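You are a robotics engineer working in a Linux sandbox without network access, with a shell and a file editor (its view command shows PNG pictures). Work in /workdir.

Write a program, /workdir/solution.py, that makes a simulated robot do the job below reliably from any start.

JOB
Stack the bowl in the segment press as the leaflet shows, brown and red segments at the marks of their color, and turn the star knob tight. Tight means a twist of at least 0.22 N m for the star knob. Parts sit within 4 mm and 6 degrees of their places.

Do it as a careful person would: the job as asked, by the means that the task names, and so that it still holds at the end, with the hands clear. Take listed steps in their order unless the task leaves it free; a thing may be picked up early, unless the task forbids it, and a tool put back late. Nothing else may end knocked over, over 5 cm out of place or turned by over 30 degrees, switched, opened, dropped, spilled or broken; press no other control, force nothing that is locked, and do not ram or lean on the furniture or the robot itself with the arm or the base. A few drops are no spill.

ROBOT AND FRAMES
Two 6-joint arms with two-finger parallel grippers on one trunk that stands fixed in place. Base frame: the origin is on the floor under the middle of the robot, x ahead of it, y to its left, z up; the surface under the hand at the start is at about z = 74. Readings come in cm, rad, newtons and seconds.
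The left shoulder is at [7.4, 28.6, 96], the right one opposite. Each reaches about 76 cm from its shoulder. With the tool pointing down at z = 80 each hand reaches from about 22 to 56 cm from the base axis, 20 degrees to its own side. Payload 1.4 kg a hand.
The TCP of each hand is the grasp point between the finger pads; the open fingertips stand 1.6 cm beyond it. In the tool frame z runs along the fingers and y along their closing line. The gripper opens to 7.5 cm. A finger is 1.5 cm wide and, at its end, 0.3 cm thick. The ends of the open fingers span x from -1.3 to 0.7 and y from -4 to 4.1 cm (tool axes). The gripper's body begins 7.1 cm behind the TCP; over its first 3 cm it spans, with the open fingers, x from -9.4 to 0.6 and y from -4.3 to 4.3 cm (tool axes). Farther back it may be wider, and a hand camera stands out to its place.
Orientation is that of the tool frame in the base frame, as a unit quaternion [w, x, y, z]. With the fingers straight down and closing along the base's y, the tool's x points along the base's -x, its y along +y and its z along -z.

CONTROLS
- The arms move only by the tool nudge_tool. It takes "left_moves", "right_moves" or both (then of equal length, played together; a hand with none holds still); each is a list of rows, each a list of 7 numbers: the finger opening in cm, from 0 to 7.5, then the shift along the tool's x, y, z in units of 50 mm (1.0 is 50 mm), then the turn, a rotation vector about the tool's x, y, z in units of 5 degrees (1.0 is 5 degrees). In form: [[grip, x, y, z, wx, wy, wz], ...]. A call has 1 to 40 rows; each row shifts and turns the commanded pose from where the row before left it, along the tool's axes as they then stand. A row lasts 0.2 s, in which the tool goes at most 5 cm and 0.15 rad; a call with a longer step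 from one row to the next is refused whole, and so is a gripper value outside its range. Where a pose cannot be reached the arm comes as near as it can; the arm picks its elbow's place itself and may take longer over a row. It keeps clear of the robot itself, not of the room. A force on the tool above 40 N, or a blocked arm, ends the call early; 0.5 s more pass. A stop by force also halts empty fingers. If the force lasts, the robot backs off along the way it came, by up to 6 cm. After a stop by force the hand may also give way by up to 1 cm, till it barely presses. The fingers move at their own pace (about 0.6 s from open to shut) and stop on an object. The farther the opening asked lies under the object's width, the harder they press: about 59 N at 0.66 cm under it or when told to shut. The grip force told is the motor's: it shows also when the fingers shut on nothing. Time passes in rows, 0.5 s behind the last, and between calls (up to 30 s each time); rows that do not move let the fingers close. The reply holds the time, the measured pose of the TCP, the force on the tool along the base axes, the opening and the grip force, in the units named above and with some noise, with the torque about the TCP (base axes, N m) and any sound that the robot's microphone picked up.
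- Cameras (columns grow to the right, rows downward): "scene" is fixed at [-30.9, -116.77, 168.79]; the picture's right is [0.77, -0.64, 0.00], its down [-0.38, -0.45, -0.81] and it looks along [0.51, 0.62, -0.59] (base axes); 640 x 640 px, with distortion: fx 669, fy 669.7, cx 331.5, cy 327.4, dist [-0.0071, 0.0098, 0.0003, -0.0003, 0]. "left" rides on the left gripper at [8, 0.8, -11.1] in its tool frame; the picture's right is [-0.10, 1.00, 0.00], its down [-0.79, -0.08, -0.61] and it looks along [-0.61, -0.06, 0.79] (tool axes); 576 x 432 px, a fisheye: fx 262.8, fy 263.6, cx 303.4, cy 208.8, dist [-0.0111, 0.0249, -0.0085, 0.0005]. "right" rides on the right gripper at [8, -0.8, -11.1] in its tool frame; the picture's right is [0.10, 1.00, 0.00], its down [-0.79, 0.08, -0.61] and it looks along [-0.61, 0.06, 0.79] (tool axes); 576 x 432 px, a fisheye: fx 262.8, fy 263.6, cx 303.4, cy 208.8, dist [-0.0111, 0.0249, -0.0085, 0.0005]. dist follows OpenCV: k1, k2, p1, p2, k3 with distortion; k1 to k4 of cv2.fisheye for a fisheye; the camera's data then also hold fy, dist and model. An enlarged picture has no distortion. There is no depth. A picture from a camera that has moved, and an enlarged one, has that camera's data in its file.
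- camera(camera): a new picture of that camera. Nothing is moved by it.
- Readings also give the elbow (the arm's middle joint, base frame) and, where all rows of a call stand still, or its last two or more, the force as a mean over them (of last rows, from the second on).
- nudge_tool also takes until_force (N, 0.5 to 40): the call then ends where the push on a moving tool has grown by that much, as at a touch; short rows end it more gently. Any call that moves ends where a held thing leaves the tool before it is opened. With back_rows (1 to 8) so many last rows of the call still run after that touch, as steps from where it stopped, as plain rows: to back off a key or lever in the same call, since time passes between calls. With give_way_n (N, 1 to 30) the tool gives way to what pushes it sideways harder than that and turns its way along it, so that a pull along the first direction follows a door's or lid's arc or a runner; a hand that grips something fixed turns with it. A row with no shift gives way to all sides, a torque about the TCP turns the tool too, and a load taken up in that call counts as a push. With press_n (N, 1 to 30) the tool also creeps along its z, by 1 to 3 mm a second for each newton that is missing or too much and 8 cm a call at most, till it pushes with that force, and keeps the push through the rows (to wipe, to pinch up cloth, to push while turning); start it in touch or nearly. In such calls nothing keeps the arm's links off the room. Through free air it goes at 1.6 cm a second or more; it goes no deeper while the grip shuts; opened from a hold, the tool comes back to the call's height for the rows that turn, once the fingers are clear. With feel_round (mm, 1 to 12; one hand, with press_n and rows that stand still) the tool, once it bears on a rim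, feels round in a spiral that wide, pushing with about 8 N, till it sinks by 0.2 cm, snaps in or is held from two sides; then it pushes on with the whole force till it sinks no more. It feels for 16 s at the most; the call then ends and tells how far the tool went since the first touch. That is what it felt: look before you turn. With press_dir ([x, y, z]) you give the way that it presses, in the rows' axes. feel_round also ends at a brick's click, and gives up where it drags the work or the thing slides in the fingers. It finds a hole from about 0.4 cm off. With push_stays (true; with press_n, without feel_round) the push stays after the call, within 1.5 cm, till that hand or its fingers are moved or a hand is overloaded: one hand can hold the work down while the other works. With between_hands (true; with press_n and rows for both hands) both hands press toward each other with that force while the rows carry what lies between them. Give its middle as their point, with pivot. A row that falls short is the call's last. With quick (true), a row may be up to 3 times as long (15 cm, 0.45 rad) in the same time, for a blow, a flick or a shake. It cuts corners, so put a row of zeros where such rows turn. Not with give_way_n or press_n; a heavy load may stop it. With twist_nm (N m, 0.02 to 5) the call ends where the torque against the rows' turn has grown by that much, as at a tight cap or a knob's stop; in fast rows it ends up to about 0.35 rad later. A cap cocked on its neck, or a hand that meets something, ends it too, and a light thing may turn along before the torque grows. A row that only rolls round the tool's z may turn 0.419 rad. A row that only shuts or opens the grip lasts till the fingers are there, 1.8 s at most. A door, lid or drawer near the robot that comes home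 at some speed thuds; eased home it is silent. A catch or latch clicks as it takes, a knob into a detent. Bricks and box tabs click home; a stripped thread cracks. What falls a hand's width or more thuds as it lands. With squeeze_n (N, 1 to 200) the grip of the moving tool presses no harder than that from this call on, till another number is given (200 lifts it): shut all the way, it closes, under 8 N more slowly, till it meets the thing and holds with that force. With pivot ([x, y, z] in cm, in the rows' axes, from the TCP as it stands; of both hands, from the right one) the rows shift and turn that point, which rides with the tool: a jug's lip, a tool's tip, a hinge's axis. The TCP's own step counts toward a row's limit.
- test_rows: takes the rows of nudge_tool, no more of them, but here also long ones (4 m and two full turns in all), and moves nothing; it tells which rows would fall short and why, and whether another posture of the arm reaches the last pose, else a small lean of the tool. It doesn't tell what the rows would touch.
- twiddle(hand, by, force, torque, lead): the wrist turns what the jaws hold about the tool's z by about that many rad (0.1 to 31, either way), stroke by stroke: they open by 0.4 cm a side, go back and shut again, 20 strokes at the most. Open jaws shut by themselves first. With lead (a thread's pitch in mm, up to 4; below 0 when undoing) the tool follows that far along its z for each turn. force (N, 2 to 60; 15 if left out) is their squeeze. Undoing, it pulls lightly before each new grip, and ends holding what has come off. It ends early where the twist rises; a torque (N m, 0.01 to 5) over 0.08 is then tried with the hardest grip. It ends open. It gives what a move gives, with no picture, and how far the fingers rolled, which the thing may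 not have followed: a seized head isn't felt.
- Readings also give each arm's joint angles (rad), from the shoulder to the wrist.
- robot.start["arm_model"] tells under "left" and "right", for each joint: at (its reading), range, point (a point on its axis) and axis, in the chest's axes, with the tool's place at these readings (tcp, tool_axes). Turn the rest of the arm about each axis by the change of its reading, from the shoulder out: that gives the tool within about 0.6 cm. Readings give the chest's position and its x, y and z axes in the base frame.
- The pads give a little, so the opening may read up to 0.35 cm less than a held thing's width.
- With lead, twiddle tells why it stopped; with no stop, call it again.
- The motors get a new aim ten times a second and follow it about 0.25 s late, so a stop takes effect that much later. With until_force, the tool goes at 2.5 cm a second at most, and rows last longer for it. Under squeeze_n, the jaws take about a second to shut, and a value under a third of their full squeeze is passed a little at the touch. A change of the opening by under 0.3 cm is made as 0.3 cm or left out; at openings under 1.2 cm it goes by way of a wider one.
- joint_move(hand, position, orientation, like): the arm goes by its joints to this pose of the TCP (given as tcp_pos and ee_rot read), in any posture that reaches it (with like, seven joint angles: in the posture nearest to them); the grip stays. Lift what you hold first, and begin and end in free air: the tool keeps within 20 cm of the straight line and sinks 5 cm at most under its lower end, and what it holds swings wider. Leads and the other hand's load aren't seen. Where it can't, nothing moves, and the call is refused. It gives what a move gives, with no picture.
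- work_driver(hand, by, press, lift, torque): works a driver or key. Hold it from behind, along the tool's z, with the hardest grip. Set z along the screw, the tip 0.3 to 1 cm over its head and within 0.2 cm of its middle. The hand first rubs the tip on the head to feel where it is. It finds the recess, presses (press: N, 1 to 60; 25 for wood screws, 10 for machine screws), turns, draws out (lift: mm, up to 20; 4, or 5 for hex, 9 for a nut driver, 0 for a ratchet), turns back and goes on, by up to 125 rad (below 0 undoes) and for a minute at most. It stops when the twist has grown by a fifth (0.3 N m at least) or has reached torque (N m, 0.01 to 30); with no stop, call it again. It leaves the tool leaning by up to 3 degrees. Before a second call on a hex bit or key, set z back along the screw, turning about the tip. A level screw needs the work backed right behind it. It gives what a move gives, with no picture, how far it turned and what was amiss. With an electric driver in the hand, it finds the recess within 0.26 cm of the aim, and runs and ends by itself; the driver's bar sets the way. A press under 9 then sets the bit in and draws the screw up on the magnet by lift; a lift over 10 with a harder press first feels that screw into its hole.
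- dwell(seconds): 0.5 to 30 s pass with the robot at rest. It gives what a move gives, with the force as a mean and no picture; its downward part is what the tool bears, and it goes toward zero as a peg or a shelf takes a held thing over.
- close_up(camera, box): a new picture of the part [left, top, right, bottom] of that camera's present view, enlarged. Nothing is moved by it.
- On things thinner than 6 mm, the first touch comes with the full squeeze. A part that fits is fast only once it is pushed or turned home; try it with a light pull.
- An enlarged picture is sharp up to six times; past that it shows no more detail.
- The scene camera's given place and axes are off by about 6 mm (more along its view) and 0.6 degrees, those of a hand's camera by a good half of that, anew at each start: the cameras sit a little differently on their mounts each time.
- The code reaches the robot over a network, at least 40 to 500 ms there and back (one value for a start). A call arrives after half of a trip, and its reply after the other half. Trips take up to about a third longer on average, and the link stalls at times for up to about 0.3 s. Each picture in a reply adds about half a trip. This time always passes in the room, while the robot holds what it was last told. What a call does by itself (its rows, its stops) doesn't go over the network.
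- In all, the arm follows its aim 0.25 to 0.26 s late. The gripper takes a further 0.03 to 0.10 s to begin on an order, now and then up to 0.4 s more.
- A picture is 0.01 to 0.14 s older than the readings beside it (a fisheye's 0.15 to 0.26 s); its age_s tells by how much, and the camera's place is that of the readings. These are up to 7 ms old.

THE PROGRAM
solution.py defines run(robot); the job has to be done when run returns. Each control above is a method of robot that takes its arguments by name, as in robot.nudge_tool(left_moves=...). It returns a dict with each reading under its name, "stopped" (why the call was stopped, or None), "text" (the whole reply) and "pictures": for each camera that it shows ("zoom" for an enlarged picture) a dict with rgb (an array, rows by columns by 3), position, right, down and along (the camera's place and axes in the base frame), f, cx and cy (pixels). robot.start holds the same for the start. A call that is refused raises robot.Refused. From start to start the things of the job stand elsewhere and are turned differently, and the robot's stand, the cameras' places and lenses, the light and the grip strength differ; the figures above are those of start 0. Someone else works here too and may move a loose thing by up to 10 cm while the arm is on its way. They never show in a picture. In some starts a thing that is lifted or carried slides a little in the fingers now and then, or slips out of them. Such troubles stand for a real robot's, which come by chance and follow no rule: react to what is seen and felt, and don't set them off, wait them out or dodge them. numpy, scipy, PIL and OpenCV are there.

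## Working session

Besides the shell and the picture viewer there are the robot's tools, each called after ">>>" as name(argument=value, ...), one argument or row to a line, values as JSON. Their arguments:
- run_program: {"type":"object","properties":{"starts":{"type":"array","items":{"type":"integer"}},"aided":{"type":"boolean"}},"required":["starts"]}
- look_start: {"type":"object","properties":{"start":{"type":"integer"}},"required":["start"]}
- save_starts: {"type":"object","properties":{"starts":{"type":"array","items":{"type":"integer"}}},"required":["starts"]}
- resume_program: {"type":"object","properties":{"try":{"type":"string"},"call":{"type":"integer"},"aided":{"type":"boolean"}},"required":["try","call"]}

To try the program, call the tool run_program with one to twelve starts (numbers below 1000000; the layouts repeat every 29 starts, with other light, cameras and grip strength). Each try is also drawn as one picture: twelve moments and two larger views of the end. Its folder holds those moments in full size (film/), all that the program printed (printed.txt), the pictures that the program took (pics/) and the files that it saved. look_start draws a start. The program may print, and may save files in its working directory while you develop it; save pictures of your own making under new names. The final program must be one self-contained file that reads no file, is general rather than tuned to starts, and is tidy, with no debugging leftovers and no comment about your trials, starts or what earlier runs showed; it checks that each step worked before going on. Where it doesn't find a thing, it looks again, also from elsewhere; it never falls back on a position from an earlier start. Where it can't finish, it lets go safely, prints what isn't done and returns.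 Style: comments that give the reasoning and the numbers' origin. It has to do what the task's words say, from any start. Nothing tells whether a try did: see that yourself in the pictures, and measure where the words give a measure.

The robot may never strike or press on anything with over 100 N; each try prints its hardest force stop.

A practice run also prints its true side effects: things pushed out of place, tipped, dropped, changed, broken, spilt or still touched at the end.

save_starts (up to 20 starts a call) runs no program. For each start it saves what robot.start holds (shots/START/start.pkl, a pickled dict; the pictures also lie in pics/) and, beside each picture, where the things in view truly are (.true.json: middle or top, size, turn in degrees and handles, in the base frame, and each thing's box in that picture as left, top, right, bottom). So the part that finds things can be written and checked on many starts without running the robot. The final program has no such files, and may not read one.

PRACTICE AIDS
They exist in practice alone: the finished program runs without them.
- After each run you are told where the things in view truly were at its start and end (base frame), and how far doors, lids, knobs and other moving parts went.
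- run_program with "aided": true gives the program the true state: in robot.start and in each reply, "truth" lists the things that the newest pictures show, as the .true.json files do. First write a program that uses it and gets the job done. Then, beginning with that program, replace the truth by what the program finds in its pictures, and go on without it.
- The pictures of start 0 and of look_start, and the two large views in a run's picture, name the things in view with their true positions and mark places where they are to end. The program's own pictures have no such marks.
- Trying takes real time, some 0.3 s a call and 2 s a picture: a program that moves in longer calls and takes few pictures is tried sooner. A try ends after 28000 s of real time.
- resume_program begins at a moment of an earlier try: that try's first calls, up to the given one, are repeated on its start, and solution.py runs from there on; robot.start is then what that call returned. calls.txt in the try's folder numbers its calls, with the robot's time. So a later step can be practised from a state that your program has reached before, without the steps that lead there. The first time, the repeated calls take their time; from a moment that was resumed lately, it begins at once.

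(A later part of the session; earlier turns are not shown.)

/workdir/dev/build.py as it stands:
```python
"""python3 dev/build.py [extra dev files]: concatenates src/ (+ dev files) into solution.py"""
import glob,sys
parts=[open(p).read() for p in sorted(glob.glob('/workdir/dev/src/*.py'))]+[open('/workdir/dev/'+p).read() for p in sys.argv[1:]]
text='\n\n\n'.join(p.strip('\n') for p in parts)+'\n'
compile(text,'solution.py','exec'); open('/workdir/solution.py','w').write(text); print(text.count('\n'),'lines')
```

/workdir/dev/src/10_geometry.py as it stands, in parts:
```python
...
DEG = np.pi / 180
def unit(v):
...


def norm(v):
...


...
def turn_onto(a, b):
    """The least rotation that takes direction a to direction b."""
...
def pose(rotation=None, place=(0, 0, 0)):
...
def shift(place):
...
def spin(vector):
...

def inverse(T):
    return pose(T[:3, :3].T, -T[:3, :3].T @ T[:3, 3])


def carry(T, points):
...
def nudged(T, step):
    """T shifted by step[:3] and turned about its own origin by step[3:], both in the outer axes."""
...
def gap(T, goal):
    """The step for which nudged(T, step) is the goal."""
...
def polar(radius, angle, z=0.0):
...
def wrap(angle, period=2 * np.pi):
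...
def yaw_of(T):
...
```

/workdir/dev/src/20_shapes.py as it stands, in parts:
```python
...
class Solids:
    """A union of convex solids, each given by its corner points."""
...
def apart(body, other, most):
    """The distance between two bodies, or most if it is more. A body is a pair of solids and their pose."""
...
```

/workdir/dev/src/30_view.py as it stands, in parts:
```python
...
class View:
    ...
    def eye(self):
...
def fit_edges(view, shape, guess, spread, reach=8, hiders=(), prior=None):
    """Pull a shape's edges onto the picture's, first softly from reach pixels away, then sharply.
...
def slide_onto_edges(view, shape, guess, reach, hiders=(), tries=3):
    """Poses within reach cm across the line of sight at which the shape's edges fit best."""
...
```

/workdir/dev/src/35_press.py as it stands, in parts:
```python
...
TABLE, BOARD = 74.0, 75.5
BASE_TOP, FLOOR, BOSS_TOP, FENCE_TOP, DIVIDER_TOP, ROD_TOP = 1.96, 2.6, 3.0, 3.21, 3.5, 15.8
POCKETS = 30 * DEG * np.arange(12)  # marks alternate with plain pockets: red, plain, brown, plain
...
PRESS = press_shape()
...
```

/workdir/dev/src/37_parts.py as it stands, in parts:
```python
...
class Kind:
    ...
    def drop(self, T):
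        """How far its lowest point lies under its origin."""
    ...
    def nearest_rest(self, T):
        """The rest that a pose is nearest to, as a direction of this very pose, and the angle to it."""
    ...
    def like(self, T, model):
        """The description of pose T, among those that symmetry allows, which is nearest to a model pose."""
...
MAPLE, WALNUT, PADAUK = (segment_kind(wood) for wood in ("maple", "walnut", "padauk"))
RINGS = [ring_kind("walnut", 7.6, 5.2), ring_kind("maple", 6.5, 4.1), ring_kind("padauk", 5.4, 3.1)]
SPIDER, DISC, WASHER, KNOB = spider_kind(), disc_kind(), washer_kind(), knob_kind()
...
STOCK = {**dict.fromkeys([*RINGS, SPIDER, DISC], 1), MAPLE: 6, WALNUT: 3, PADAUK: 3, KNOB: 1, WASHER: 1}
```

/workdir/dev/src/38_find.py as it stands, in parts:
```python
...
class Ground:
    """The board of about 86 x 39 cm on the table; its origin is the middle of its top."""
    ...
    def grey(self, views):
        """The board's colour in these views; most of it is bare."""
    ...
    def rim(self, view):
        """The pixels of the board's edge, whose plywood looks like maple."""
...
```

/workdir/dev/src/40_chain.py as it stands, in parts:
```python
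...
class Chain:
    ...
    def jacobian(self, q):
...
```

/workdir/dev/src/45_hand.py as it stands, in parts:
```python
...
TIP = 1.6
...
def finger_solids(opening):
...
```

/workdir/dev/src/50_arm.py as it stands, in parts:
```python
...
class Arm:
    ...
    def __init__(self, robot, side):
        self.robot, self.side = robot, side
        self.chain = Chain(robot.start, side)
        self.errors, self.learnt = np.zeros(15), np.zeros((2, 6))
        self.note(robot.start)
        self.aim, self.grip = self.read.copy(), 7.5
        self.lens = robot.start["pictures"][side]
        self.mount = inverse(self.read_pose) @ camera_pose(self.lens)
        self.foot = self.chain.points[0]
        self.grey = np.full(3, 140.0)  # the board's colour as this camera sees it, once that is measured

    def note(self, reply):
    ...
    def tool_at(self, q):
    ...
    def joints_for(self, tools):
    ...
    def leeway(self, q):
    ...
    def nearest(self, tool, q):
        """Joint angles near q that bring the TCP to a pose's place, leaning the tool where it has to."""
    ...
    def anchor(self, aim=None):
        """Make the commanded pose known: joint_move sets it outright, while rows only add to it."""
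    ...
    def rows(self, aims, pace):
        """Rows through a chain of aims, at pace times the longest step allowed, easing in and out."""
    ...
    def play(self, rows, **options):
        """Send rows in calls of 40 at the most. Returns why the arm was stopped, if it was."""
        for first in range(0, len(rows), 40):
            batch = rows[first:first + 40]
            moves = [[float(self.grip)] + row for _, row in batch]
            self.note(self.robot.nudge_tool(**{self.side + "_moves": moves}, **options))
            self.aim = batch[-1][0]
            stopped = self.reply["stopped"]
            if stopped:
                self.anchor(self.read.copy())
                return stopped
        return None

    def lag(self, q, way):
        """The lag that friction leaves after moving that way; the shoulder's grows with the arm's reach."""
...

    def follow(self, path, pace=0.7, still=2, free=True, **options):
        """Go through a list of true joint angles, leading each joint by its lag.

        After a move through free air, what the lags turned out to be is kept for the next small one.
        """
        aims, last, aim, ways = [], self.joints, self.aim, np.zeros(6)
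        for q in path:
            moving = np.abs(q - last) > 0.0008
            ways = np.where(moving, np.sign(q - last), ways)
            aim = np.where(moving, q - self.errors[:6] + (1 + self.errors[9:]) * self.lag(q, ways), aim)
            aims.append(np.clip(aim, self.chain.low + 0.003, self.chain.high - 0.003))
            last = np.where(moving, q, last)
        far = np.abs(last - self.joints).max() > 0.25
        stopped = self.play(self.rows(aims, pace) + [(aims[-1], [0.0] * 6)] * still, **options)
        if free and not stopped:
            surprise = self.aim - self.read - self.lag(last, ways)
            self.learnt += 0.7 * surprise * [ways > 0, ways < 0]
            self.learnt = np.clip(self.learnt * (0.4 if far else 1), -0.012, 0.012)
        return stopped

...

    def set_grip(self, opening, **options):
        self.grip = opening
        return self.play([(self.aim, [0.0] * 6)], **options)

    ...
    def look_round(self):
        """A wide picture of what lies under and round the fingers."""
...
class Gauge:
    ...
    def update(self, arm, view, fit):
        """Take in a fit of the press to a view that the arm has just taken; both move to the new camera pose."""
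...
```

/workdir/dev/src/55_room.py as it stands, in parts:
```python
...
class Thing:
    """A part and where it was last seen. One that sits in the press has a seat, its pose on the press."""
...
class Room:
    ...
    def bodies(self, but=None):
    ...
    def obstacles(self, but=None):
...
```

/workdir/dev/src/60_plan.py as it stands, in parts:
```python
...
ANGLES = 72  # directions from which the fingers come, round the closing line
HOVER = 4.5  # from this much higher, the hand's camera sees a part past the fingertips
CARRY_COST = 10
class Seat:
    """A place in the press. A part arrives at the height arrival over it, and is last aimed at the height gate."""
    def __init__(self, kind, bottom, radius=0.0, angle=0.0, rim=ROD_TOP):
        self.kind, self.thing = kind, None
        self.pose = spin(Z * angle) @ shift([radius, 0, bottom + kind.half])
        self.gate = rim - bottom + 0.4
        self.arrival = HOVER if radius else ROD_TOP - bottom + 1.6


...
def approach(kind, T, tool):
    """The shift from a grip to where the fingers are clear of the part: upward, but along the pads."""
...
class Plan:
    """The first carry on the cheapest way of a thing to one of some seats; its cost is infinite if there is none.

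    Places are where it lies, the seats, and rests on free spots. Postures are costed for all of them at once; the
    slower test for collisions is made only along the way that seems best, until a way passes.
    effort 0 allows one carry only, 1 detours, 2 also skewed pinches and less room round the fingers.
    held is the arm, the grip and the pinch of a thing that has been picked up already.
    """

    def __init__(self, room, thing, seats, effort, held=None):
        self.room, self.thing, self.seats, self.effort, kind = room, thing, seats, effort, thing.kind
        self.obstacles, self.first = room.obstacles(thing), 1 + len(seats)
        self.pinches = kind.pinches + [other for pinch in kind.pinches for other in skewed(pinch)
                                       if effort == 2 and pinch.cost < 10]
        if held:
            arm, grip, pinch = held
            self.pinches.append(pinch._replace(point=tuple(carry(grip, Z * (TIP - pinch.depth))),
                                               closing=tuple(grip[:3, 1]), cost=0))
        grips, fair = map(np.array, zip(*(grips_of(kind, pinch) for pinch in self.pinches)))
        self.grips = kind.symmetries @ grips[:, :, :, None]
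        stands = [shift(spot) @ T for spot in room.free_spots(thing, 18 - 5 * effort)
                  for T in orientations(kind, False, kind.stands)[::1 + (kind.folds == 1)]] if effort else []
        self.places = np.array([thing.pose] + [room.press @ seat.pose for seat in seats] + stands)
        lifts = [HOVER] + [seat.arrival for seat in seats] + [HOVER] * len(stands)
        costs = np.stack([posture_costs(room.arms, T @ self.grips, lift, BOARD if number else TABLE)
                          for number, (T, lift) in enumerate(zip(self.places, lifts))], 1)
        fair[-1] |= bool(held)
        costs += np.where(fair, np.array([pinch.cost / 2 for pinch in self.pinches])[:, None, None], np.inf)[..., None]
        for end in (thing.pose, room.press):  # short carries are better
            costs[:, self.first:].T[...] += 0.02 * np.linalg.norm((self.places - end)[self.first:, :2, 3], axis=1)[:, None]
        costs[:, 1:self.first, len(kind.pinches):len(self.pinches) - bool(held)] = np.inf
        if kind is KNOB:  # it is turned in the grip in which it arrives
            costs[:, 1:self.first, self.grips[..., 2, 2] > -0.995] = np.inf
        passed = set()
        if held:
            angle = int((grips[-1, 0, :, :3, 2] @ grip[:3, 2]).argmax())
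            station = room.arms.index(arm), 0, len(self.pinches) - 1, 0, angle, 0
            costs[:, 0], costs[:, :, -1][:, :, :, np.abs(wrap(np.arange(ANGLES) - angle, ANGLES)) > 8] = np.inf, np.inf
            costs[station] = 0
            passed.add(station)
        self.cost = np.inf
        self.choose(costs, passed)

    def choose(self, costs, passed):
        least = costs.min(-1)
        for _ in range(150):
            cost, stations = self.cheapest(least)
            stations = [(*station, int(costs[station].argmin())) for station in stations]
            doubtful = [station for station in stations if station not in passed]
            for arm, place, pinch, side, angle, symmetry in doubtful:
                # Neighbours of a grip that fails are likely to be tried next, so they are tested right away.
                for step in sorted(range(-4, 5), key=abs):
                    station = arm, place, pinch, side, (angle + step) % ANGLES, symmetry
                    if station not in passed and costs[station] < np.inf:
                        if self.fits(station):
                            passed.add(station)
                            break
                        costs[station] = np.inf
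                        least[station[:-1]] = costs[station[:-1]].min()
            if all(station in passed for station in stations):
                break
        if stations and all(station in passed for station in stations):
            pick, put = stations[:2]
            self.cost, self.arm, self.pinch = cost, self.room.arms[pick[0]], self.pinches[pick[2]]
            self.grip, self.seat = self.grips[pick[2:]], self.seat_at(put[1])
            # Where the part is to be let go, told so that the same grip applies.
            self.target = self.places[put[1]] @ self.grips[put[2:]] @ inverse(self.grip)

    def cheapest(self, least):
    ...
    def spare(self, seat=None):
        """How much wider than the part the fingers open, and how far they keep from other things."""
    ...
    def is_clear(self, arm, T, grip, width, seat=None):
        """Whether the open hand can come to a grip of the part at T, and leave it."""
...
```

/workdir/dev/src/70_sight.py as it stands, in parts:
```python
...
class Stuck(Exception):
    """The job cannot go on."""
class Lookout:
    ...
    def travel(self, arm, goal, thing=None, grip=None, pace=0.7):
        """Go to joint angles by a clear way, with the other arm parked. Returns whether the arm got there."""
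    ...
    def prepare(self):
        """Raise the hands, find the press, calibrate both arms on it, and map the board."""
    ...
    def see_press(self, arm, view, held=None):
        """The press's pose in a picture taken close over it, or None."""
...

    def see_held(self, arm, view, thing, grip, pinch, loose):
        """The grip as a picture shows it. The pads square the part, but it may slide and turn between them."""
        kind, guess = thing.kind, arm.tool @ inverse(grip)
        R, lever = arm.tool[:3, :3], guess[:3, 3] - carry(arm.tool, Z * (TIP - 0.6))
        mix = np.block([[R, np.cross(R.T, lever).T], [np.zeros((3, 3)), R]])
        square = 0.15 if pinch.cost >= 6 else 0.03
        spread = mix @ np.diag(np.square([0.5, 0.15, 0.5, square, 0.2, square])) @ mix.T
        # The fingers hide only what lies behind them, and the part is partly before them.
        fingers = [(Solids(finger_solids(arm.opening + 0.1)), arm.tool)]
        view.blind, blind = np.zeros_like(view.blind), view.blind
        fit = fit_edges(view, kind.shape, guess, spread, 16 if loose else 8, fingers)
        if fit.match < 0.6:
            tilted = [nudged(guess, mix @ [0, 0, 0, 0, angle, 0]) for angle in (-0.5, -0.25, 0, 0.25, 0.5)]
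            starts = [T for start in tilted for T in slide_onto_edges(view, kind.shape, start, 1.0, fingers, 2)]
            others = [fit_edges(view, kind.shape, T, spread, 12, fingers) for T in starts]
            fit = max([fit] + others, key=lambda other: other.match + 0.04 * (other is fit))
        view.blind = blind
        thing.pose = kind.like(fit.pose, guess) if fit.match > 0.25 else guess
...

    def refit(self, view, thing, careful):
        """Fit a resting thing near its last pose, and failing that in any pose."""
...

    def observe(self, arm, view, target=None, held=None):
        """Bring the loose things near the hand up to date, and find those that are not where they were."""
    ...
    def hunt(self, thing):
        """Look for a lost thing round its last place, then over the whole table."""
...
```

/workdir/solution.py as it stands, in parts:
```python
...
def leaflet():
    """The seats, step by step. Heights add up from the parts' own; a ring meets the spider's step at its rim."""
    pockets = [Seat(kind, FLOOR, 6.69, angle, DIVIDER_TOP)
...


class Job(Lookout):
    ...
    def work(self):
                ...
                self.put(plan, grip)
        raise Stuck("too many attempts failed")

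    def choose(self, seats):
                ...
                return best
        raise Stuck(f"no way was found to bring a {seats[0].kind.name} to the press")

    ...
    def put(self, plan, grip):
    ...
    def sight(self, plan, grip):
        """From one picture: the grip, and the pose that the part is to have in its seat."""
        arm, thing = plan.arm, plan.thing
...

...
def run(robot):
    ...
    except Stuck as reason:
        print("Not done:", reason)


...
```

```bash
cd /workdir/dev; python3 - <<'E'
p='src/50_arm.py'; s=open(p).read()
a=s.index("    def follow(self"); b=s.index("    def set_grip(")
s=s[:a]+'''    def aim_for(self, q, ways):
        return q - self.errors[:6] + (1 + self.errors[9:]) * self.lag(q, ways)

    def follow(self, path, pace=0.7, still=2, free=True, **options):
        """Go through a list of true joint angles, leading each joint by its lag.

        After a move through free air, what the lags turned out to be is kept for the next small one.
        """
        aims, last, ways = [], self.joints, np.zeros(6)
        aim = np.clip(self.aim, self.aim_for(last, -np.ones(6)), self.aim_for(last, np.ones(6)))
        for q in path:
            moving = np.abs(q - last) > 0.0008
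            ways = np.where(moving, np.sign(q - last), ways)
            aim = np.where(moving, self.aim_for(q, ways), aim)
            aims.append(np.clip(aim, self.chain.low + 0.003, self.chain.high - 0.003))
            last = np.where(moving, q, last)
        far = np.abs(last - self.joints).max() > 0.25
        stopped = self.play(self.rows(aims, pace) + [(aims[-1], [0.0] * 6)] * still, **options)
        if free and not stopped:
            surprise = self.aim - self.read - self.lag(last, ways)
            self.learnt += 0.7 * surprise * [ways > 0, ways < 0]
            self.learnt = np.clip(self.learnt * (0.4 if far else 1), -0.012, 0.012)
        return stopped

    def glide(self, goal, pace=0.35, **options):
        """Move the tool along a straight line, leaning it where its pose cannot be reached."""
        start, path = self.tool, [self.joints]
        step = gap(start, goal)
        for share in np.linspace(0, 1, int(norm(step[:3]) / 2.5) + 2)[1:]:
            T = nudged(start, share * step)
            q = self.joints_for(T)
            path.append(q if self.leeway(q) > 0.02 else self.nearest(T, path[-1]))
        return self.follow(path[1:], pace, **options)

    def correct(self, goal, weights=(1, 1, 0.4, 4, 4, 4), point=None, pace=0.3, free=True):
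        """One small move toward a pose, judged at a point that rides with the tool. Each joint that moves
        misses by some mrad, the more so if it turns back, so few are moved. Returns whether any was."""
        q, lever = self.joints, np.eye(6)
        if point is not None:
            lever[:3, 3:] = np.cross(point - self.tool[:3, 3], np.eye(3))
        lever *= np.array(weights)[:, None]
        miss, J = lever @ gap(self.tool, goal), lever @ self.chain.jacobian(q)
        options = []
        for chosen in np.ndindex((2,) * 6):
            step = np.linalg.lstsq(J * chosen, miss, rcond=1e-6)[0]
            turning = np.sign(step) != np.sign(self.aim - self.read)
            scatter = np.linalg.norm(J, axis=0) * chosen * np.where(turning, 0.0025, 0.0012)
            if not any(chosen) or self.leeway(q + step) > 0.01:
                options.append((norm(miss - J @ step) ** 2 + norm(scatter) ** 2, chosen, step))
        _, chosen, step = min(options, key=lambda option: option[0])
        if any(chosen):
            self.follow([q + step], pace, free=free)
        return any(chosen)

    def settle(self, goal, within, tries=3):
        for _ in range(tries):
            miss = gap(self.tool, goal)
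            if norm(miss * [1, 1, 1, 4, 4, 4]) < within or not self.correct(goal, (1, 1, 1, 4, 4, 4)):
                break

    def feel(self, way, force, width):
        """Let the robot feel for a hole in a spiral of that width, pressing along a way."""
        self.note(self.robot.nudge_tool(
            **{self.side + "_moves": [[float(self.grip)] + [0.0] * 6] * 3}, press_n=force, feel_round=10 * width,
            press_dir=(way @ self.tool[:3, :3]).tolist()))
        self.anchor(self.read.copy())

'''+s[b:]
open(p,'w').write(s)

p='src/70_sight.py'; s=open(p).read()
a=s.index("    def see_held("); b=s.index("    def refit(")
s=s[:a]+'''    def see_held(self, view, plan, loose=False):
        """Take the grip from a picture. The pads square the part, but it may slide and turn between them."""
        arm, kind = plan.arm, plan.thing.kind
        guess, R = arm.tool @ inverse(plan.grip), arm.tool[:3, :3]
        lever = guess[:3, 3] - carry(arm.tool, Z * (TIP - 0.6))
        mix = np.block([[R, np.cross(R.T, lever).T], [np.zeros((3, 3)), R]])
        square = 0.15 if plan.pinch.cost >= 6 else 0.04
        spread = mix @ np.diag(np.square([0.5, 0.15, 0.5, square, 0.2, square])) @ mix.T
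        # The fingers hide only what lies behind them, and the part is partly before them.
        fingers = [(Solids(finger_solids(arm.opening + 0.1)), arm.tool)]
        view.blind, blind = np.zeros_like(view.blind), view.blind
        fit = fit_edges(view, kind.shape, guess, spread, 16 if loose else 8, fingers)
        if fit.match < 0.6:
            tilted = [nudged(guess, mix @ [0, 0, 0, 0, angle, 0]) for angle in (-0.5, -0.25, 0, 0.25, 0.5)]
            starts = [T for start in tilted for T in slide_onto_edges(view, kind.shape, start, 1.0, fingers, 2)]
            others = [fit_edges(view, kind.shape, T, spread, 12, fingers) for T in starts]
            fit = max([fit] + others, key=lambda other: other.match + 0.04 * (other is fit))
        view.blind = blind
        plan.thing.pose = kind.like(fit.pose, guess) if fit.match > 0.25 else guess
        plan.grip = inverse(plan.thing.pose) @ arm.tool
        return fit

'''+s[b:]
open(p,'w').write(s)

p='src/10_geometry.py'; s=open(p).read()
s=s.replace('''def inverse(T):
    return pose(T[:3, :3].T, -T[:3, :3].T @ T[:3, 3])''','''def inverse(T):
    return np.linalg.inv(T)''')
open(p,'w').write(s)

p='src/60_plan.py'; s=open(p).read()
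s=s.replace('''    held is the arm, the grip and the pinch of a thing that has been picked up already.
    """

    def __init__(self, room, thing, seats, effort, held=None):''','''    held is the plan by which the thing has been picked up already; with aside, it has to be put down first.
    """

    def __init__(self, room, thing, seats, effort, held=None, aside=False):''')
s=s.replace('''            arm, grip, pinch = held
            self.pinches.append(pinch._replace(point=tuple(carry(grip, Z * (TIP - pinch.depth))),
                                               closing=tuple(grip[:3, 1]), cost=0))''','''            self.pinches.append(held.pinch._replace(point=tuple(carry(held.grip, Z * (TIP - held.pinch.depth))),
                                                    closing=tuple(held.grip[:3, 1])))''')
s=s.replace("len(self.pinches) - bool(held)] = np.inf","len(self.pinches) - bool(held and not aside)] = np.inf")
s=s.replace('''            angle = int((grips[-1, 0, :, :3, 2] @ grip[:3, 2]).argmax())
            station = room.arms.index(arm), 0,''','''            angle = int((grips[-1, 0, :, :3, 2] @ held.grip[:3, 2]).argmax())
            station = room.arms.index(held.arm), 0,''')
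s=s.replace('''            costs[:, 0], costs[:, :, -1][:, :, :, np.abs(wrap(np.arange(ANGLES) - angle, ANGLES)) > 8] = np.inf, np.inf
''','''            costs[:, 0], costs[:, 1:self.first, -1, :, np.arange(ANGLES) != angle] = np.inf, np.inf
''')
s=s.replace('''            # Where the part is to be let go, told so that the same grip applies.
            self.target = self.places[put[1]] @ self.grips[put[2:]] @ inverse(self.grip)
''','''            self.tool = self.places[put[1]] @ self.grips[put[2:]]  # where the part is to be let go
            self.target = self.tool @ inverse(self.grip)
''')
open(p,'w').write(s)
E
cat > src/80_job.py <<'E'
# ---------------------------------------------------------------------------------------------
# The job: carrying the parts to their seats in the leaflet's order.
# ---------------------------------------------------------------------------------------------
def leaflet():
    """The seats, step by step. Heights add up from the parts' own; a ring meets the spider's step at its rim."""
    pockets = [Seat(kind, FLOOR, 6.69, angle, DIVIDER_TOP)
               for kind, angle in zip([PADAUK, MAPLE, WALNUT, MAPLE] * 3, POCKETS)]
    rings = [[Seat(kind, 4.8 + 1.9 * level, rim=5.75 + 1.93 * level)] for level, kind in enumerate(RINGS)]
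    return [pockets[::2], pockets[1::2], [Seat(SPIDER, BOSS_TOP, angle=60 * DEG)], *rings,
            [Seat(DISC, 10.5)], [Seat(WASHER, 13.5)], [Seat(KNOB, 15.0)]]


class Slipped(Exception):
    """The part has left the fingers."""


class Job(Lookout):
    def __init__(self, robot):
        super().__init__(robot)
        self.steps = leaflet()

    def open_seats(self):
        """The empty seats of the first step that is not done."""
        return next(filter(None, ([seat for seat in step if seat.thing is None] for step in self.steps)), [])

    def work(self):
        for _ in range(90):
            seats = self.open_seats()
            if not seats:
                return
            plan = self.choose(seats)
            try:
                if self.pick(plan):
                    self.deliver(plan)
            except Slipped:
                plan.thing.pose, plan.thing.lost = plan.arm.tool @ inverse(plan.grip), True
                plan.arm.set_grip(plan.pinch.width + plan.spare(plan.seat)[0])
                plan.arm.glide(shift(Z * 2) @ plan.arm.tool)
        raise Stuck("too many attempts failed")

    def choose(self, seats):
        """The cheapest carry that serves these seats. A part that lies loose on the press goes first."""
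        room = self.room
        for thing in room.things:
            if thing.lost and (thing.pose is not None or any(seat.kind is thing.kind for seat in seats)):
                self.hunt(thing)
        things = [t for t in room.things if t.seat is None and not t.lost and any(s.kind is t.kind for s in seats)]
        things = [t for t in things if norm((t.pose - room.press)[:2, 3]) < 9.5] or things
        plans = []
        for effort in range(3):
            for thing in sorted(things, key=lambda t: norm((t.pose - room.press)[:2, 3]) + 20 * t.failures):
                plans.append(Plan(room, thing, self.seats_for(thing, seats), effort))
                if effort and plans[-1].cost < np.inf:
                    break
            best = min(plans, key=lambda plan: plan.cost + 3 * plan.thing.failures, default=None)
            if best and best.cost < (np.inf if effort else 1.7 * CARRY_COST):
                return best
        raise Stuck(f"no way was found to bring a {seats[0].kind.name} to the press")

    def seats_for(self, thing, seats):
        loose = [t.body for t in self.room.things if t.seat is None and not t.lost and t is not thing]
        return [seat for seat in seats if seat.kind is thing.kind
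                and all(apart((seat.kind.solids, self.room.press @ seat.pose), body, 0.1) > -0.1 for body in loose)]

    def pick(self, plan):
        """Take the thing as planned and lift it. Returns whether the fingers closed on it."""
        arm, thing, kind, width = plan.arm, plan.thing, plan.thing.kind, plan.pinch.width
        thing.failures += 1
        arm.grip = width + plan.spare()[0]
        for _ in range(3):
            expected = thing.pose @ plan.grip
            if not self.travel(arm, arm.joints_for(shift(approach(kind, thing.pose, expected)) @ expected)):
                return False
            self.observe(arm, arm.look_round(), thing)
            plan.obstacles, tool = self.room.obstacles(thing), thing.pose @ plan.grip
            miss = gap(expected, tool)
            if thing.lost or norm(miss[3:]) > 0.3 or not plan.is_clear(arm, thing.pose, plan.grip, width):
                thing.failures -= 0.7
                return False
            if norm(miss[:3]) < 1.2:
                break
        away = approach(kind, thing.pose, tool)
        stopped = arm.glide(shift(2.5 * unit(away)) @ tool, still=0, free=False) or arm.glide(shift(0.25 * Z) @ tool)
        if not stopped:
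            arm.settle(tool, 0.12)
            grip = inverse(thing.pose) @ arm.tool
            # Closing centres the part.
            plan.grip = grip @ shift(Y * carry(inverse(grip), plan.pinch.point)[1])
            arm.set_grip(0.0, squeeze_n=kind.squeeze)
        if stopped or not self.holds(plan):
            arm.set_grip(width + plan.spare()[0])
            arm.glide(shift(away) @ arm.tool)
            return False
        arm.glide(shift(Z * HOVER) @ arm.tool)
        return True

    def holds(self, plan):
        return max(plan.pinch.width - 0.9, 0.2) < plan.arm.opening < plan.pinch.width + 0.7

    def inspect(self, plan, loose=False):
        """Make sure that the part is still held, and see how. Returns the picture."""
        if plan.arm.interrupted:
            plan.arm.set_grip(0.0)
        if not self.holds(plan):
            raise Slipped
        view = plan.arm.look_round()
        self.see_held(view, plan, loose)
        return view

    def deliver(self, plan):
        """Bring the held part to where it is to go. If the grip will not do for that, plan anew with it."""
        arm, thing, aside = plan.arm, plan.thing, False
        for _ in range(6):
            self.inspect(plan, True)
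            tool = self.release_pose(plan)
            if aside or not plan.is_clear(arm, tool @ inverse(plan.grip), plan.grip, plan.pinch.width, plan.seat):
                self.replan(plan, aside)
                tool = self.release_pose(plan)
            above = shift(Z * (plan.seat.arrival if plan.seat else HOVER)) @ tool
            q = arm.joints_for(above)
            arrived = self.travel(arm, q if arm.leeway(q) > 0.03 else arm.nearest(above, arm.joints), thing, plan.grip)
            if arrived and (self.insert(plan) if plan.seat else self.lay_down(plan)):
                return
            aside = not arm.interrupted
        raise Stuck(f"the {thing.kind.name} could not be put down")

    def release_pose(self, plan):
        """The tool's pose for letting go, with the grip as it truly is."""
        kind = plan.thing.kind
        if plan.seat:
            return kind.like(self.room.press @ plan.seat.pose, plan.tool @ inverse(plan.grip)) @ plan.grip
        T = plan.target
        return shift(Z * (BOARD + kind.drop(T) - T[2, 3])) @ kind.like(T, plan.tool @ inverse(plan.grip)) @ plan.grip

    def replan(self, plan, aside):
        seats = self.seats_for(plan.thing, self.open_seats())
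        for effort in range(3):
            other = Plan(self.room, plan.thing, seats, effort, plan, aside)
            if other.cost < np.inf:
                plan.seat, plan.tool, plan.target, plan.effort = other.seat, other.tool, other.target, effort
                return
        raise Stuck(f"no place was found for the {plan.thing.kind.name} in the hand")

    def lay_down(self, plan):
        arm, thing, kind = plan.arm, plan.thing, plan.thing.kind
        self.observe(arm, self.inspect(plan), held=thing)
        arm.glide(shift(Z * (BOARD + kind.drop(thing.pose) - thing.pose[2, 3])) @ arm.tool, 0.25, free=False)
        T = arm.tool @ inverse(plan.grip)
        R = turn_onto(T[:3, :3] @ kind.nearest_rest(T)[0], -Z) @ T[:3, :3]
        thing.pose = pose(R, [*T[:2, 3], BOARD + kind.drop(R)])
        arm.set_grip(plan.pinch.width + plan.spare()[0])
        arm.glide(shift(approach(kind, thing.pose, arm.tool)) @ arm.tool)
        self.observe(arm, arm.look_round(), thing)
        thing.failures = 0
        return True

    def sight(self, plan):
        """From one picture: the grip, and the pose that the part is to have in its seat."""
        arm, thing = plan.arm, plan.thing
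        press = self.see_press(arm, self.inspect(plan), thing)
        thing.pose = arm.tool @ inverse(plan.grip)
        return thing.kind.like((self.room.press if press is None else press) @ plan.seat.pose, thing.pose)

    def steer(self, plan, goal, **options):
        """A small move of the held part toward a pose, judged at the middle of its underside."""
        point = carry(plan.arm.tool @ inverse(plan.grip), -Z * plan.thing.kind.half)
        return plan.arm.correct(goal @ plan.grip, point=point, **options)

    def line_up(self, plan, target, offset):
        """Come down to the gate in short steps, so that most joints keep their way while errors are taken out."""
        thing, up = plan.thing, plan.seat.gate
        plan.arm.glide(shift(Z * (up + 1.0) + offset) @ target @ plan.grip)
        for height in (0.6, 0.25, 0, 0, 0, 0, None):
            target = self.sight(plan)
            below = shift(-Z * thing.kind.half)
            miss = gap(thing.pose @ below, target @ shift(Z * up) @ below) + [*offset, 0, 0, 0]
            say("gate", miss * [10, 10, 10, 57, 57, 57])
            if height is None or norm(miss[:2]) < plan.seat.play and norm(miss[3:]) < 0.03 and miss[2] > -0.45:
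                break
            if not self.steer(plan, shift(offset) @ target @ shift(Z * (up + height))) and not height:
                break
        return target

    def enter(self, plan, target, offset):
        """Go down past the rim. Returns the seat's pose as seen anew, and whether the part went in."""
        seat, thing = plan.seat, plan.thing
        depth = min(seat.gate, 1.3)
        goal = shift(offset) @ target @ shift(Z * (seat.gate - depth))
        for _ in range(2):
            self.steer(plan, shift(-0.05 * Z) @ goal, pace=0.12, free=False)
            say("  step", gap(plan.arm.tool @ inverse(plan.grip), goal) * [10, 10, 10, 57, 57, 57], plan.arm.force)
            if (plan.arm.tool @ inverse(plan.grip))[2, 3] < goal[2, 3] + 0.15:
                break
        for width in (0.3, 0.0):
            target = self.sight(plan)
            left = carry(inverse(target), thing.pose[:3, 3])[2] - (seat.gate - depth)
            say("down", gap(thing.pose, target @ shift(Z * (seat.gate - depth))) * [10, 10, 10, 57, 57, 57], plan.arm.force)
            if left < (0.22 if depth == seat.gate else 0.5):
                return target, True
            if not (width and seat.on_rod):
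                break
            plan.arm.feel(-Z, 5, width)
        return target, False

    def insert(self, plan):
        """Put the held part into its seat and let go. Returns False if it is still held, over the seat."""
        arm, thing, kind, seat = plan.arm, plan.thing, plan.thing.kind, plan.seat
        target = self.sight(plan)
        for attempt in range(5):
            offset = polar(0.08 * (attempt > 1), 2.1 * attempt)
            target, entered = self.enter(plan, self.line_up(plan, target, offset), offset)
            if entered:
                break
        else:
            arm.glide(shift(Z * seat.arrival) @ target @ plan.grip)
            return False
        if kind is KNOB:
            return self.tighten(plan)
        for _ in range(3):
            if carry(inverse(target), thing.pose[:3, 3])[2] < 0.22:
                break
            arm.glide(shift(-0.1 * Z) @ target @ plan.grip, 0.2, free=False)
            target = self.sight(plan)
            say("seat", gap(thing.pose, target) * [10, 10, 10, 57, 57, 57], arm.force)
        arm.set_grip(plan.pinch.width + plan.spare(seat)[0])
        arm.glide(shift(Z * max(HOVER, approach(kind, target, arm.tool)[2])) @ arm.tool, free=False)
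        thing.pose = target
        self.confirm(arm, arm.look_round(), thing, seat)
        return True

    def confirm(self, arm, view, thing, seat):
        """Count a part as seated if a picture shows it well within the 4 mm and 6 degrees allowed."""
        kind = thing.kind
        press = self.see_press(arm, view)
        press = self.room.press if press is None else press
        fit = fit_edges(view, kind.shape, kind.like(press @ seat.pose, thing.pose), [0.4, 0.4, 0.4, 0.1, 0.1, 0.1], 12,
                        self.room.bodies(thing))
        miss = gap(fit.pose, kind.like(press @ seat.pose, fit.pose))
        say("LEFT", kind.name, miss * [10, 10, 10, 57, 57, 57], fit.match)
        notefit("left", view, kind.name, fit)
        thing.pose = fit.pose
        if norm(miss[:3]) < 0.3 and norm(miss[3:]) < 0.08 or kind.radius > 3 or kind is WASHER:
            thing.seat, seat.thing = inverse(press) @ fit.pose, thing

    def tighten(self, plan):
        raise Stuck("knob")


def run(robot):
    job = Job(robot)
    try:
        job.prepare()
        job.work()
    except Stuck as reason:
        print("Not done:", reason)
E
python3 - <<'E'
p='/workdir/dev/src/60_plan.py'; s=open(p).read()
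s=s.replace('''        self.gate = rim - bottom + 0.4
''','''        self.gate, self.on_rod = rim - bottom + 0.35, rim == ROD_TOP
        self.play = 0.15 if kind in RINGS else 0.05
''')
open(p,'w').write(s)
p='/workdir/dev/src/50_arm.py'; s=open(p).read()
s=s.replace('''            stopped = self.reply["stopped"]
            if stopped:''','''            stopped = self.interrupted = self.reply["stopped"]
            if stopped:''')
s=s.replace("self.aim, self.grip = self.read.copy(), 7.5","self.aim, self.grip, self.interrupted = self.read.copy(), 7.5, None")
open(p,'w').write(s)
E
cat > hook.py <<'E'
import pickle, time, traceback, os, io, sys
np.set_printoptions(suppress=True,linewidth=200,precision=1)
LOG=[]; NZ=[0]; JOB=[None]; TRACE=open('trace.txt','w'); T0=time.process_time(); W0=time.time(); CALLS=[0]; TRUTH=[None]
RESUME=globals().get('RESUME')
def now(): return max(a.reply['t'] for a in JOB[0].arms) if JOB[0] else 0
def say(*a): print(f'{now():6.1f} z{NZ[0]-1}',*[np.round(x,2) if isinstance(x,float) else x for x in a],file=TRACE,flush=True)
def save_log(): pickle.dump(LOG,open('log.pkl','wb'))
def state(a): return dict(side=a.side,aim=a.aim.copy(),read=a.read.copy(),errors=a.errors.copy(),opening=a.opening,grip=a.grip,force=a.force,torque=a.reply[a.side+'_torque'],mount=a.mount.copy(),t=a.reply['t'],grey=a.grey.copy(),tool=a.tool,learnt=a.learnt.copy())
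def wrapm(cls,name):
    def deco(f):
        old=getattr(cls,name); setattr(cls,name,lambda self,*a,**k:f(old,self,*a,**k))
    return deco
MM=[10,10,10,57,57,57]
class Spy:
    def __init__(self,robot): self.robot=robot; self.start=robot.start; self.Refused=robot.Refused
    def __getattr__(self,name):
        f=getattr(self.robot,name)
        def call(**k):
            CALLS[0]+=1; r=f(**k); t=r.get('text','')
            if 'truth' in r: TRUTH[0]=r['truth']
            extra=' '.join(l for l in t.split('\n') if not l.startswith(('left','right','chest','t:')))
            if r.get('stopped') or name in('twiddle','work_driver') or 'feel_round' in k or any(w in t for w in('short','cannot','sound','thud','reach','click')): say('   !!',name,r.get('stopped'),'|',extra[:600])
            return r
        return call
@wrapm(Arm,'play')
def _(old,self,rows,**o):
    before=state(self); out=old(self,rows,**o)
    LOG.append(dict(state(self),what='play',before=before,aims=np.array([r[0] for r in rows]),stopped=out,options=o,mode=MODE[0]))
    return out
MODE=[None]
@wrapm(Arm,'follow')
def _(old,self,path,*a,**k):
    MODE[0]=dict(free=k.get('free',True),goal=path[-1].copy(),start=self.joints,n=len(path)); out=old(self,path,*a,**k); MODE[0]=None; return out
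@wrapm(Arm,'window')
def _(old,self,low,high):
    v=old(self,low,high); v.number=NZ[0]; NZ[0]+=1
    LOG.append(dict(state(self),what='view',zoom=v.number,pose=v.pose.copy(),low=low,high=high,truth=TRUTH[0],press=JOB[0] and JOB[0].room.press)); return v
def notefit(what,view,kind,fit,**k):
    if fit.pose is not None: LOG.append(dict(what='fit',tag=what,zoom=view.number,kind=kind,pose=inverse(view.pose)@fit.pose,match=fit.match,score=fit.score,count=fit.count,**k))
@wrapm(Arm,'find_mount')
def _(old,self):
    m=self.mount.copy(); ok=old(self); say('mount',self.side,ok,gap(m,self.mount)*[10,10,10,1000,1000,1000]); return ok
@wrapm(Gauge,'update')
def _(old,self,arm,view,fit):
    e=gap(fit.pose,self.press); old(self,arm,view,fit); notefit('press',view,'press',fit)
    if fit.match<.55 or (JOB[0].room.ground is not None and norm(e[:3])>.6): say('   press',arm.side,fit.match,fit.count,e*MM)
@wrapm(Lookout,'see_press')
def _(old,self,*a):
    T=old(self,*a)
    if T is None: say('   PRESS NOT SEEN')
    return T
@wrapm(Lookout,'see_held')
def _(old,self,view,plan,loose=False):
    g=plan.grip; fit=old(self,view,plan,loose); notefit('held',view,plan.thing.kind.name,fit)
    A,B=inverse(g),inverse(plan.grip); d=gap(A,B)*MM
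    if loose or np.abs(d).max()>1.5 or fit.match<.5: say('   held',fit.match,fit.count,d,'open',plan.arm.opening)
    return fit
@wrapm(Lookout,'refit')
def _(old,self,view,thing,careful):
    fit=old(self,view,thing,careful); notefit('rest',view,thing.kind.name,fit); d=gap(thing.pose,thing.kind.like(fit.pose,thing.pose))*MM
    if careful or fit.score<.6 or np.abs(d).max()>15: say('   refit','TARGET' if careful else '',thing.kind.name,thing.pose[:3,3],fit.score,d)
    return fit
@wrapm(Lookout,'hunt')
def _(old,self,thing):
    say('HUNT',thing.kind.name,None if thing.pose is None else thing.pose[:3,3]); old(self,thing); say('  ->',thing.lost or thing.pose[:3,3])
def tilt_of(T): return round(float(np.degrees(np.arccos(min(1,abs(T[2,2]))))))
@wrapm(Lookout,'prepare')
def _(old,self):
    JOB[0]=self
    if RESUME: return load_state(self)
    old(self); say('press',self.room.press[:3,3],yaw_of(self.room.press)/DEG,'board',self.room.ground.pose[:2,3],self.room.ground.half)
    say('map',' '.join(f"{t.kind.name[0]}{t.kind.name.split()[-1][0]}"+('LOST' if t.lost else f"{t.pose[:2,3].round().astype(int)}t{tilt_of(t.pose)}") for t in self.room.things))
KINDS={k.name:k for k in STOCK}
def dump_state(job):
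    room=job.room; seats=[s for step in job.steps for s in step]
    arms=[{k:(v if k!='reply' else {n:x for n,x in v.items() if n!='pictures'}) for k,v in a.__dict__.items() if k not in('robot','chain','errors')} for a in job.arms]
    things=[dict(t.__dict__,kind=t.kind.name,at=[i for i,s in enumerate(seats) if s.thing is t]) for t in room.things]
    g=room.ground
    pickle.dump(dict(arms=arms,things=things,press=room.press,gauge=(job.gauge.state,job.gauge.covariance),ground=dict(pose=g.pose,half=g.half,corners=g.corners,field=g.field.corners,solids=g.solids.corners)),open(f'state_{CALLS[0]}.pkl','wb'))
def load_state(job):
    d=pickle.loads(RESUME['state']) if isinstance(RESUME,dict) else RESUME; room=job.room; seats=[s for step in job.steps for s in step]
    for a,s in zip(job.arms,d['arms']): a.__dict__.update(s)
    job.gauge.state[:]=d['gauge'][0]; job.gauge.covariance=d['gauge'][1]; room.press=d['press']
    room.ground=g=Ground.__new__(Ground); g.__dict__.update(d['ground']); g.field=Solids(g.field); g.solids=Solids(g.solids)
    for s in d['things']:
        t=Thing(KINDS[s['kind']],None); t.__dict__.update({k:v for k,v in s.items() if k not in('kind','at')}); room.things.append(t)
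        for i in s['at']: seats[i].thing=t
def lean(T): return round(float(np.degrees(np.arccos(min(1,-T[2,2])))))
def tell(p): return f'{p.arm.side} -> '+(f'seat {yaw_of(p.seat.pose)/DEG:.0f}' if p.seat else f'{p.target[:2,3]} t{tilt_of(p.target)}')+f' effort {p.effort} lean {lean(p.tool)}'
@wrapm(Job,'choose')
def _(old,self,seats):
    save_log(); dump_state(self); c=CALLS[0]; p=old(self,seats); t=p.thing
    say(f'PLAN [call {c}] {t.kind.name} {t.pose[:3,3]} t{tilt_of(t.pose)} lean {lean(t.pose@p.grip)} pinch {p.pinches.index(p.pinch)} {tell(p)} cost {p.cost:.0f} cpu {time.process_time()-T0:.0f} wall {time.time()-W0:.0f}'); return p
@wrapm(Job,'replan')
def _(old,self,plan,aside):
    say('REPLAN',aside); old(self,plan,aside); say('  ->',tell(plan))
@wrapm(Job,'pick')
def _(old,self,plan):
    ok=old(self,plan)
    if not ok: say('PICK FAILED',plan.arm.opening)
    return ok
@wrapm(Job,'inspect')
def _(old,self,*a):
    try: return old(self,*a)
    except Slipped: say('SLIPPED',a[0].arm.opening,a[0].arm.tool[:3,3]); raise
@wrapm(Room,'route')
def _(old,self,arm,goal,*a):
    w=old(self,arm,goal,*a)
    if w is None: say('   NO ROUTE',arm.side,arm.tool[:3,3],arm.tool_at(goal)[:3,3])
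    return w
_run=run
def run(robot):
    spy=Spy(robot)
    if RESUME: spy.start=pickle.loads(RESUME['start']); CALLS[0]=RESUME['call']
    pickle.dump({k:v for k,v in spy.start.items()},open('start.pkl','wb'))
    try: _run(spy)
    except Exception: say(traceback.format_exc()); print(traceback.format_exc()[-400:])
    save_log(); say('END cpu',time.process_time()-T0,'wall',time.time()-W0)
E
cat > opt_rod.py <<'E'
# experiment: half of the runs do the segments, the others only the parts on the rod
import os
ROD=int(os.getcwd().split('start')[-1])%2==1 if 'start' in os.getcwd() else False
if ROD:
    def leaflet(): return [[Seat(SPIDER, BOSS_TOP, angle=60 * DEG)],[Seat(DISC, 10.1)], [Seat(WASHER, 13.1)], [Seat(KNOB, 14.6)]]
def _tighten(self,plan):
    arm=plan.arm
    def look(tag):
        v=arm.look_round(); press=self.see_press(arm,v,plan.thing); press=self.room.press if press is None else press
        fits=[fit_edges(v,KNOB.shape,press@spin(Z*a*DEG)@shift(Z*z),[.1,.1,.4,.03,.03,.3],10) for a in range(0,60,15) for z in (16.1,16.6,17.1)]
        f=max(fits,key=lambda f:f.match); notefit('rest',v,KNOB.name,f); K=inverse(press)@f.pose
        say(tag,'knob',K[:3,3]*10,'yaw',yaw_of(K)/DEG,f.match,'tool',(inverse(press)@arm.tool)[:3,3]*10,'q6',arm.read[5],'open',arm.opening,arm.force,np.array(arm.reply[arm.side+'_torque'])*100)
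    look('before')
    for i in range(8):
        arm.note(arm.robot.twiddle(hand=arm.side,by=6.3,force=20,torque=0.4,lead=1.5)); arm.aim=arm.read.copy()
        look('twiddle')
    arm.anchor(arm.read.copy()); arm.set_grip(6.0); arm.glide(shift(Z*4)@arm.tool); look('end')
    raise Stuck('experiment over')
Job.tighten=_tighten
E
python3 build.py opt_rod.py hook.py
```

```text
2251 lines
```

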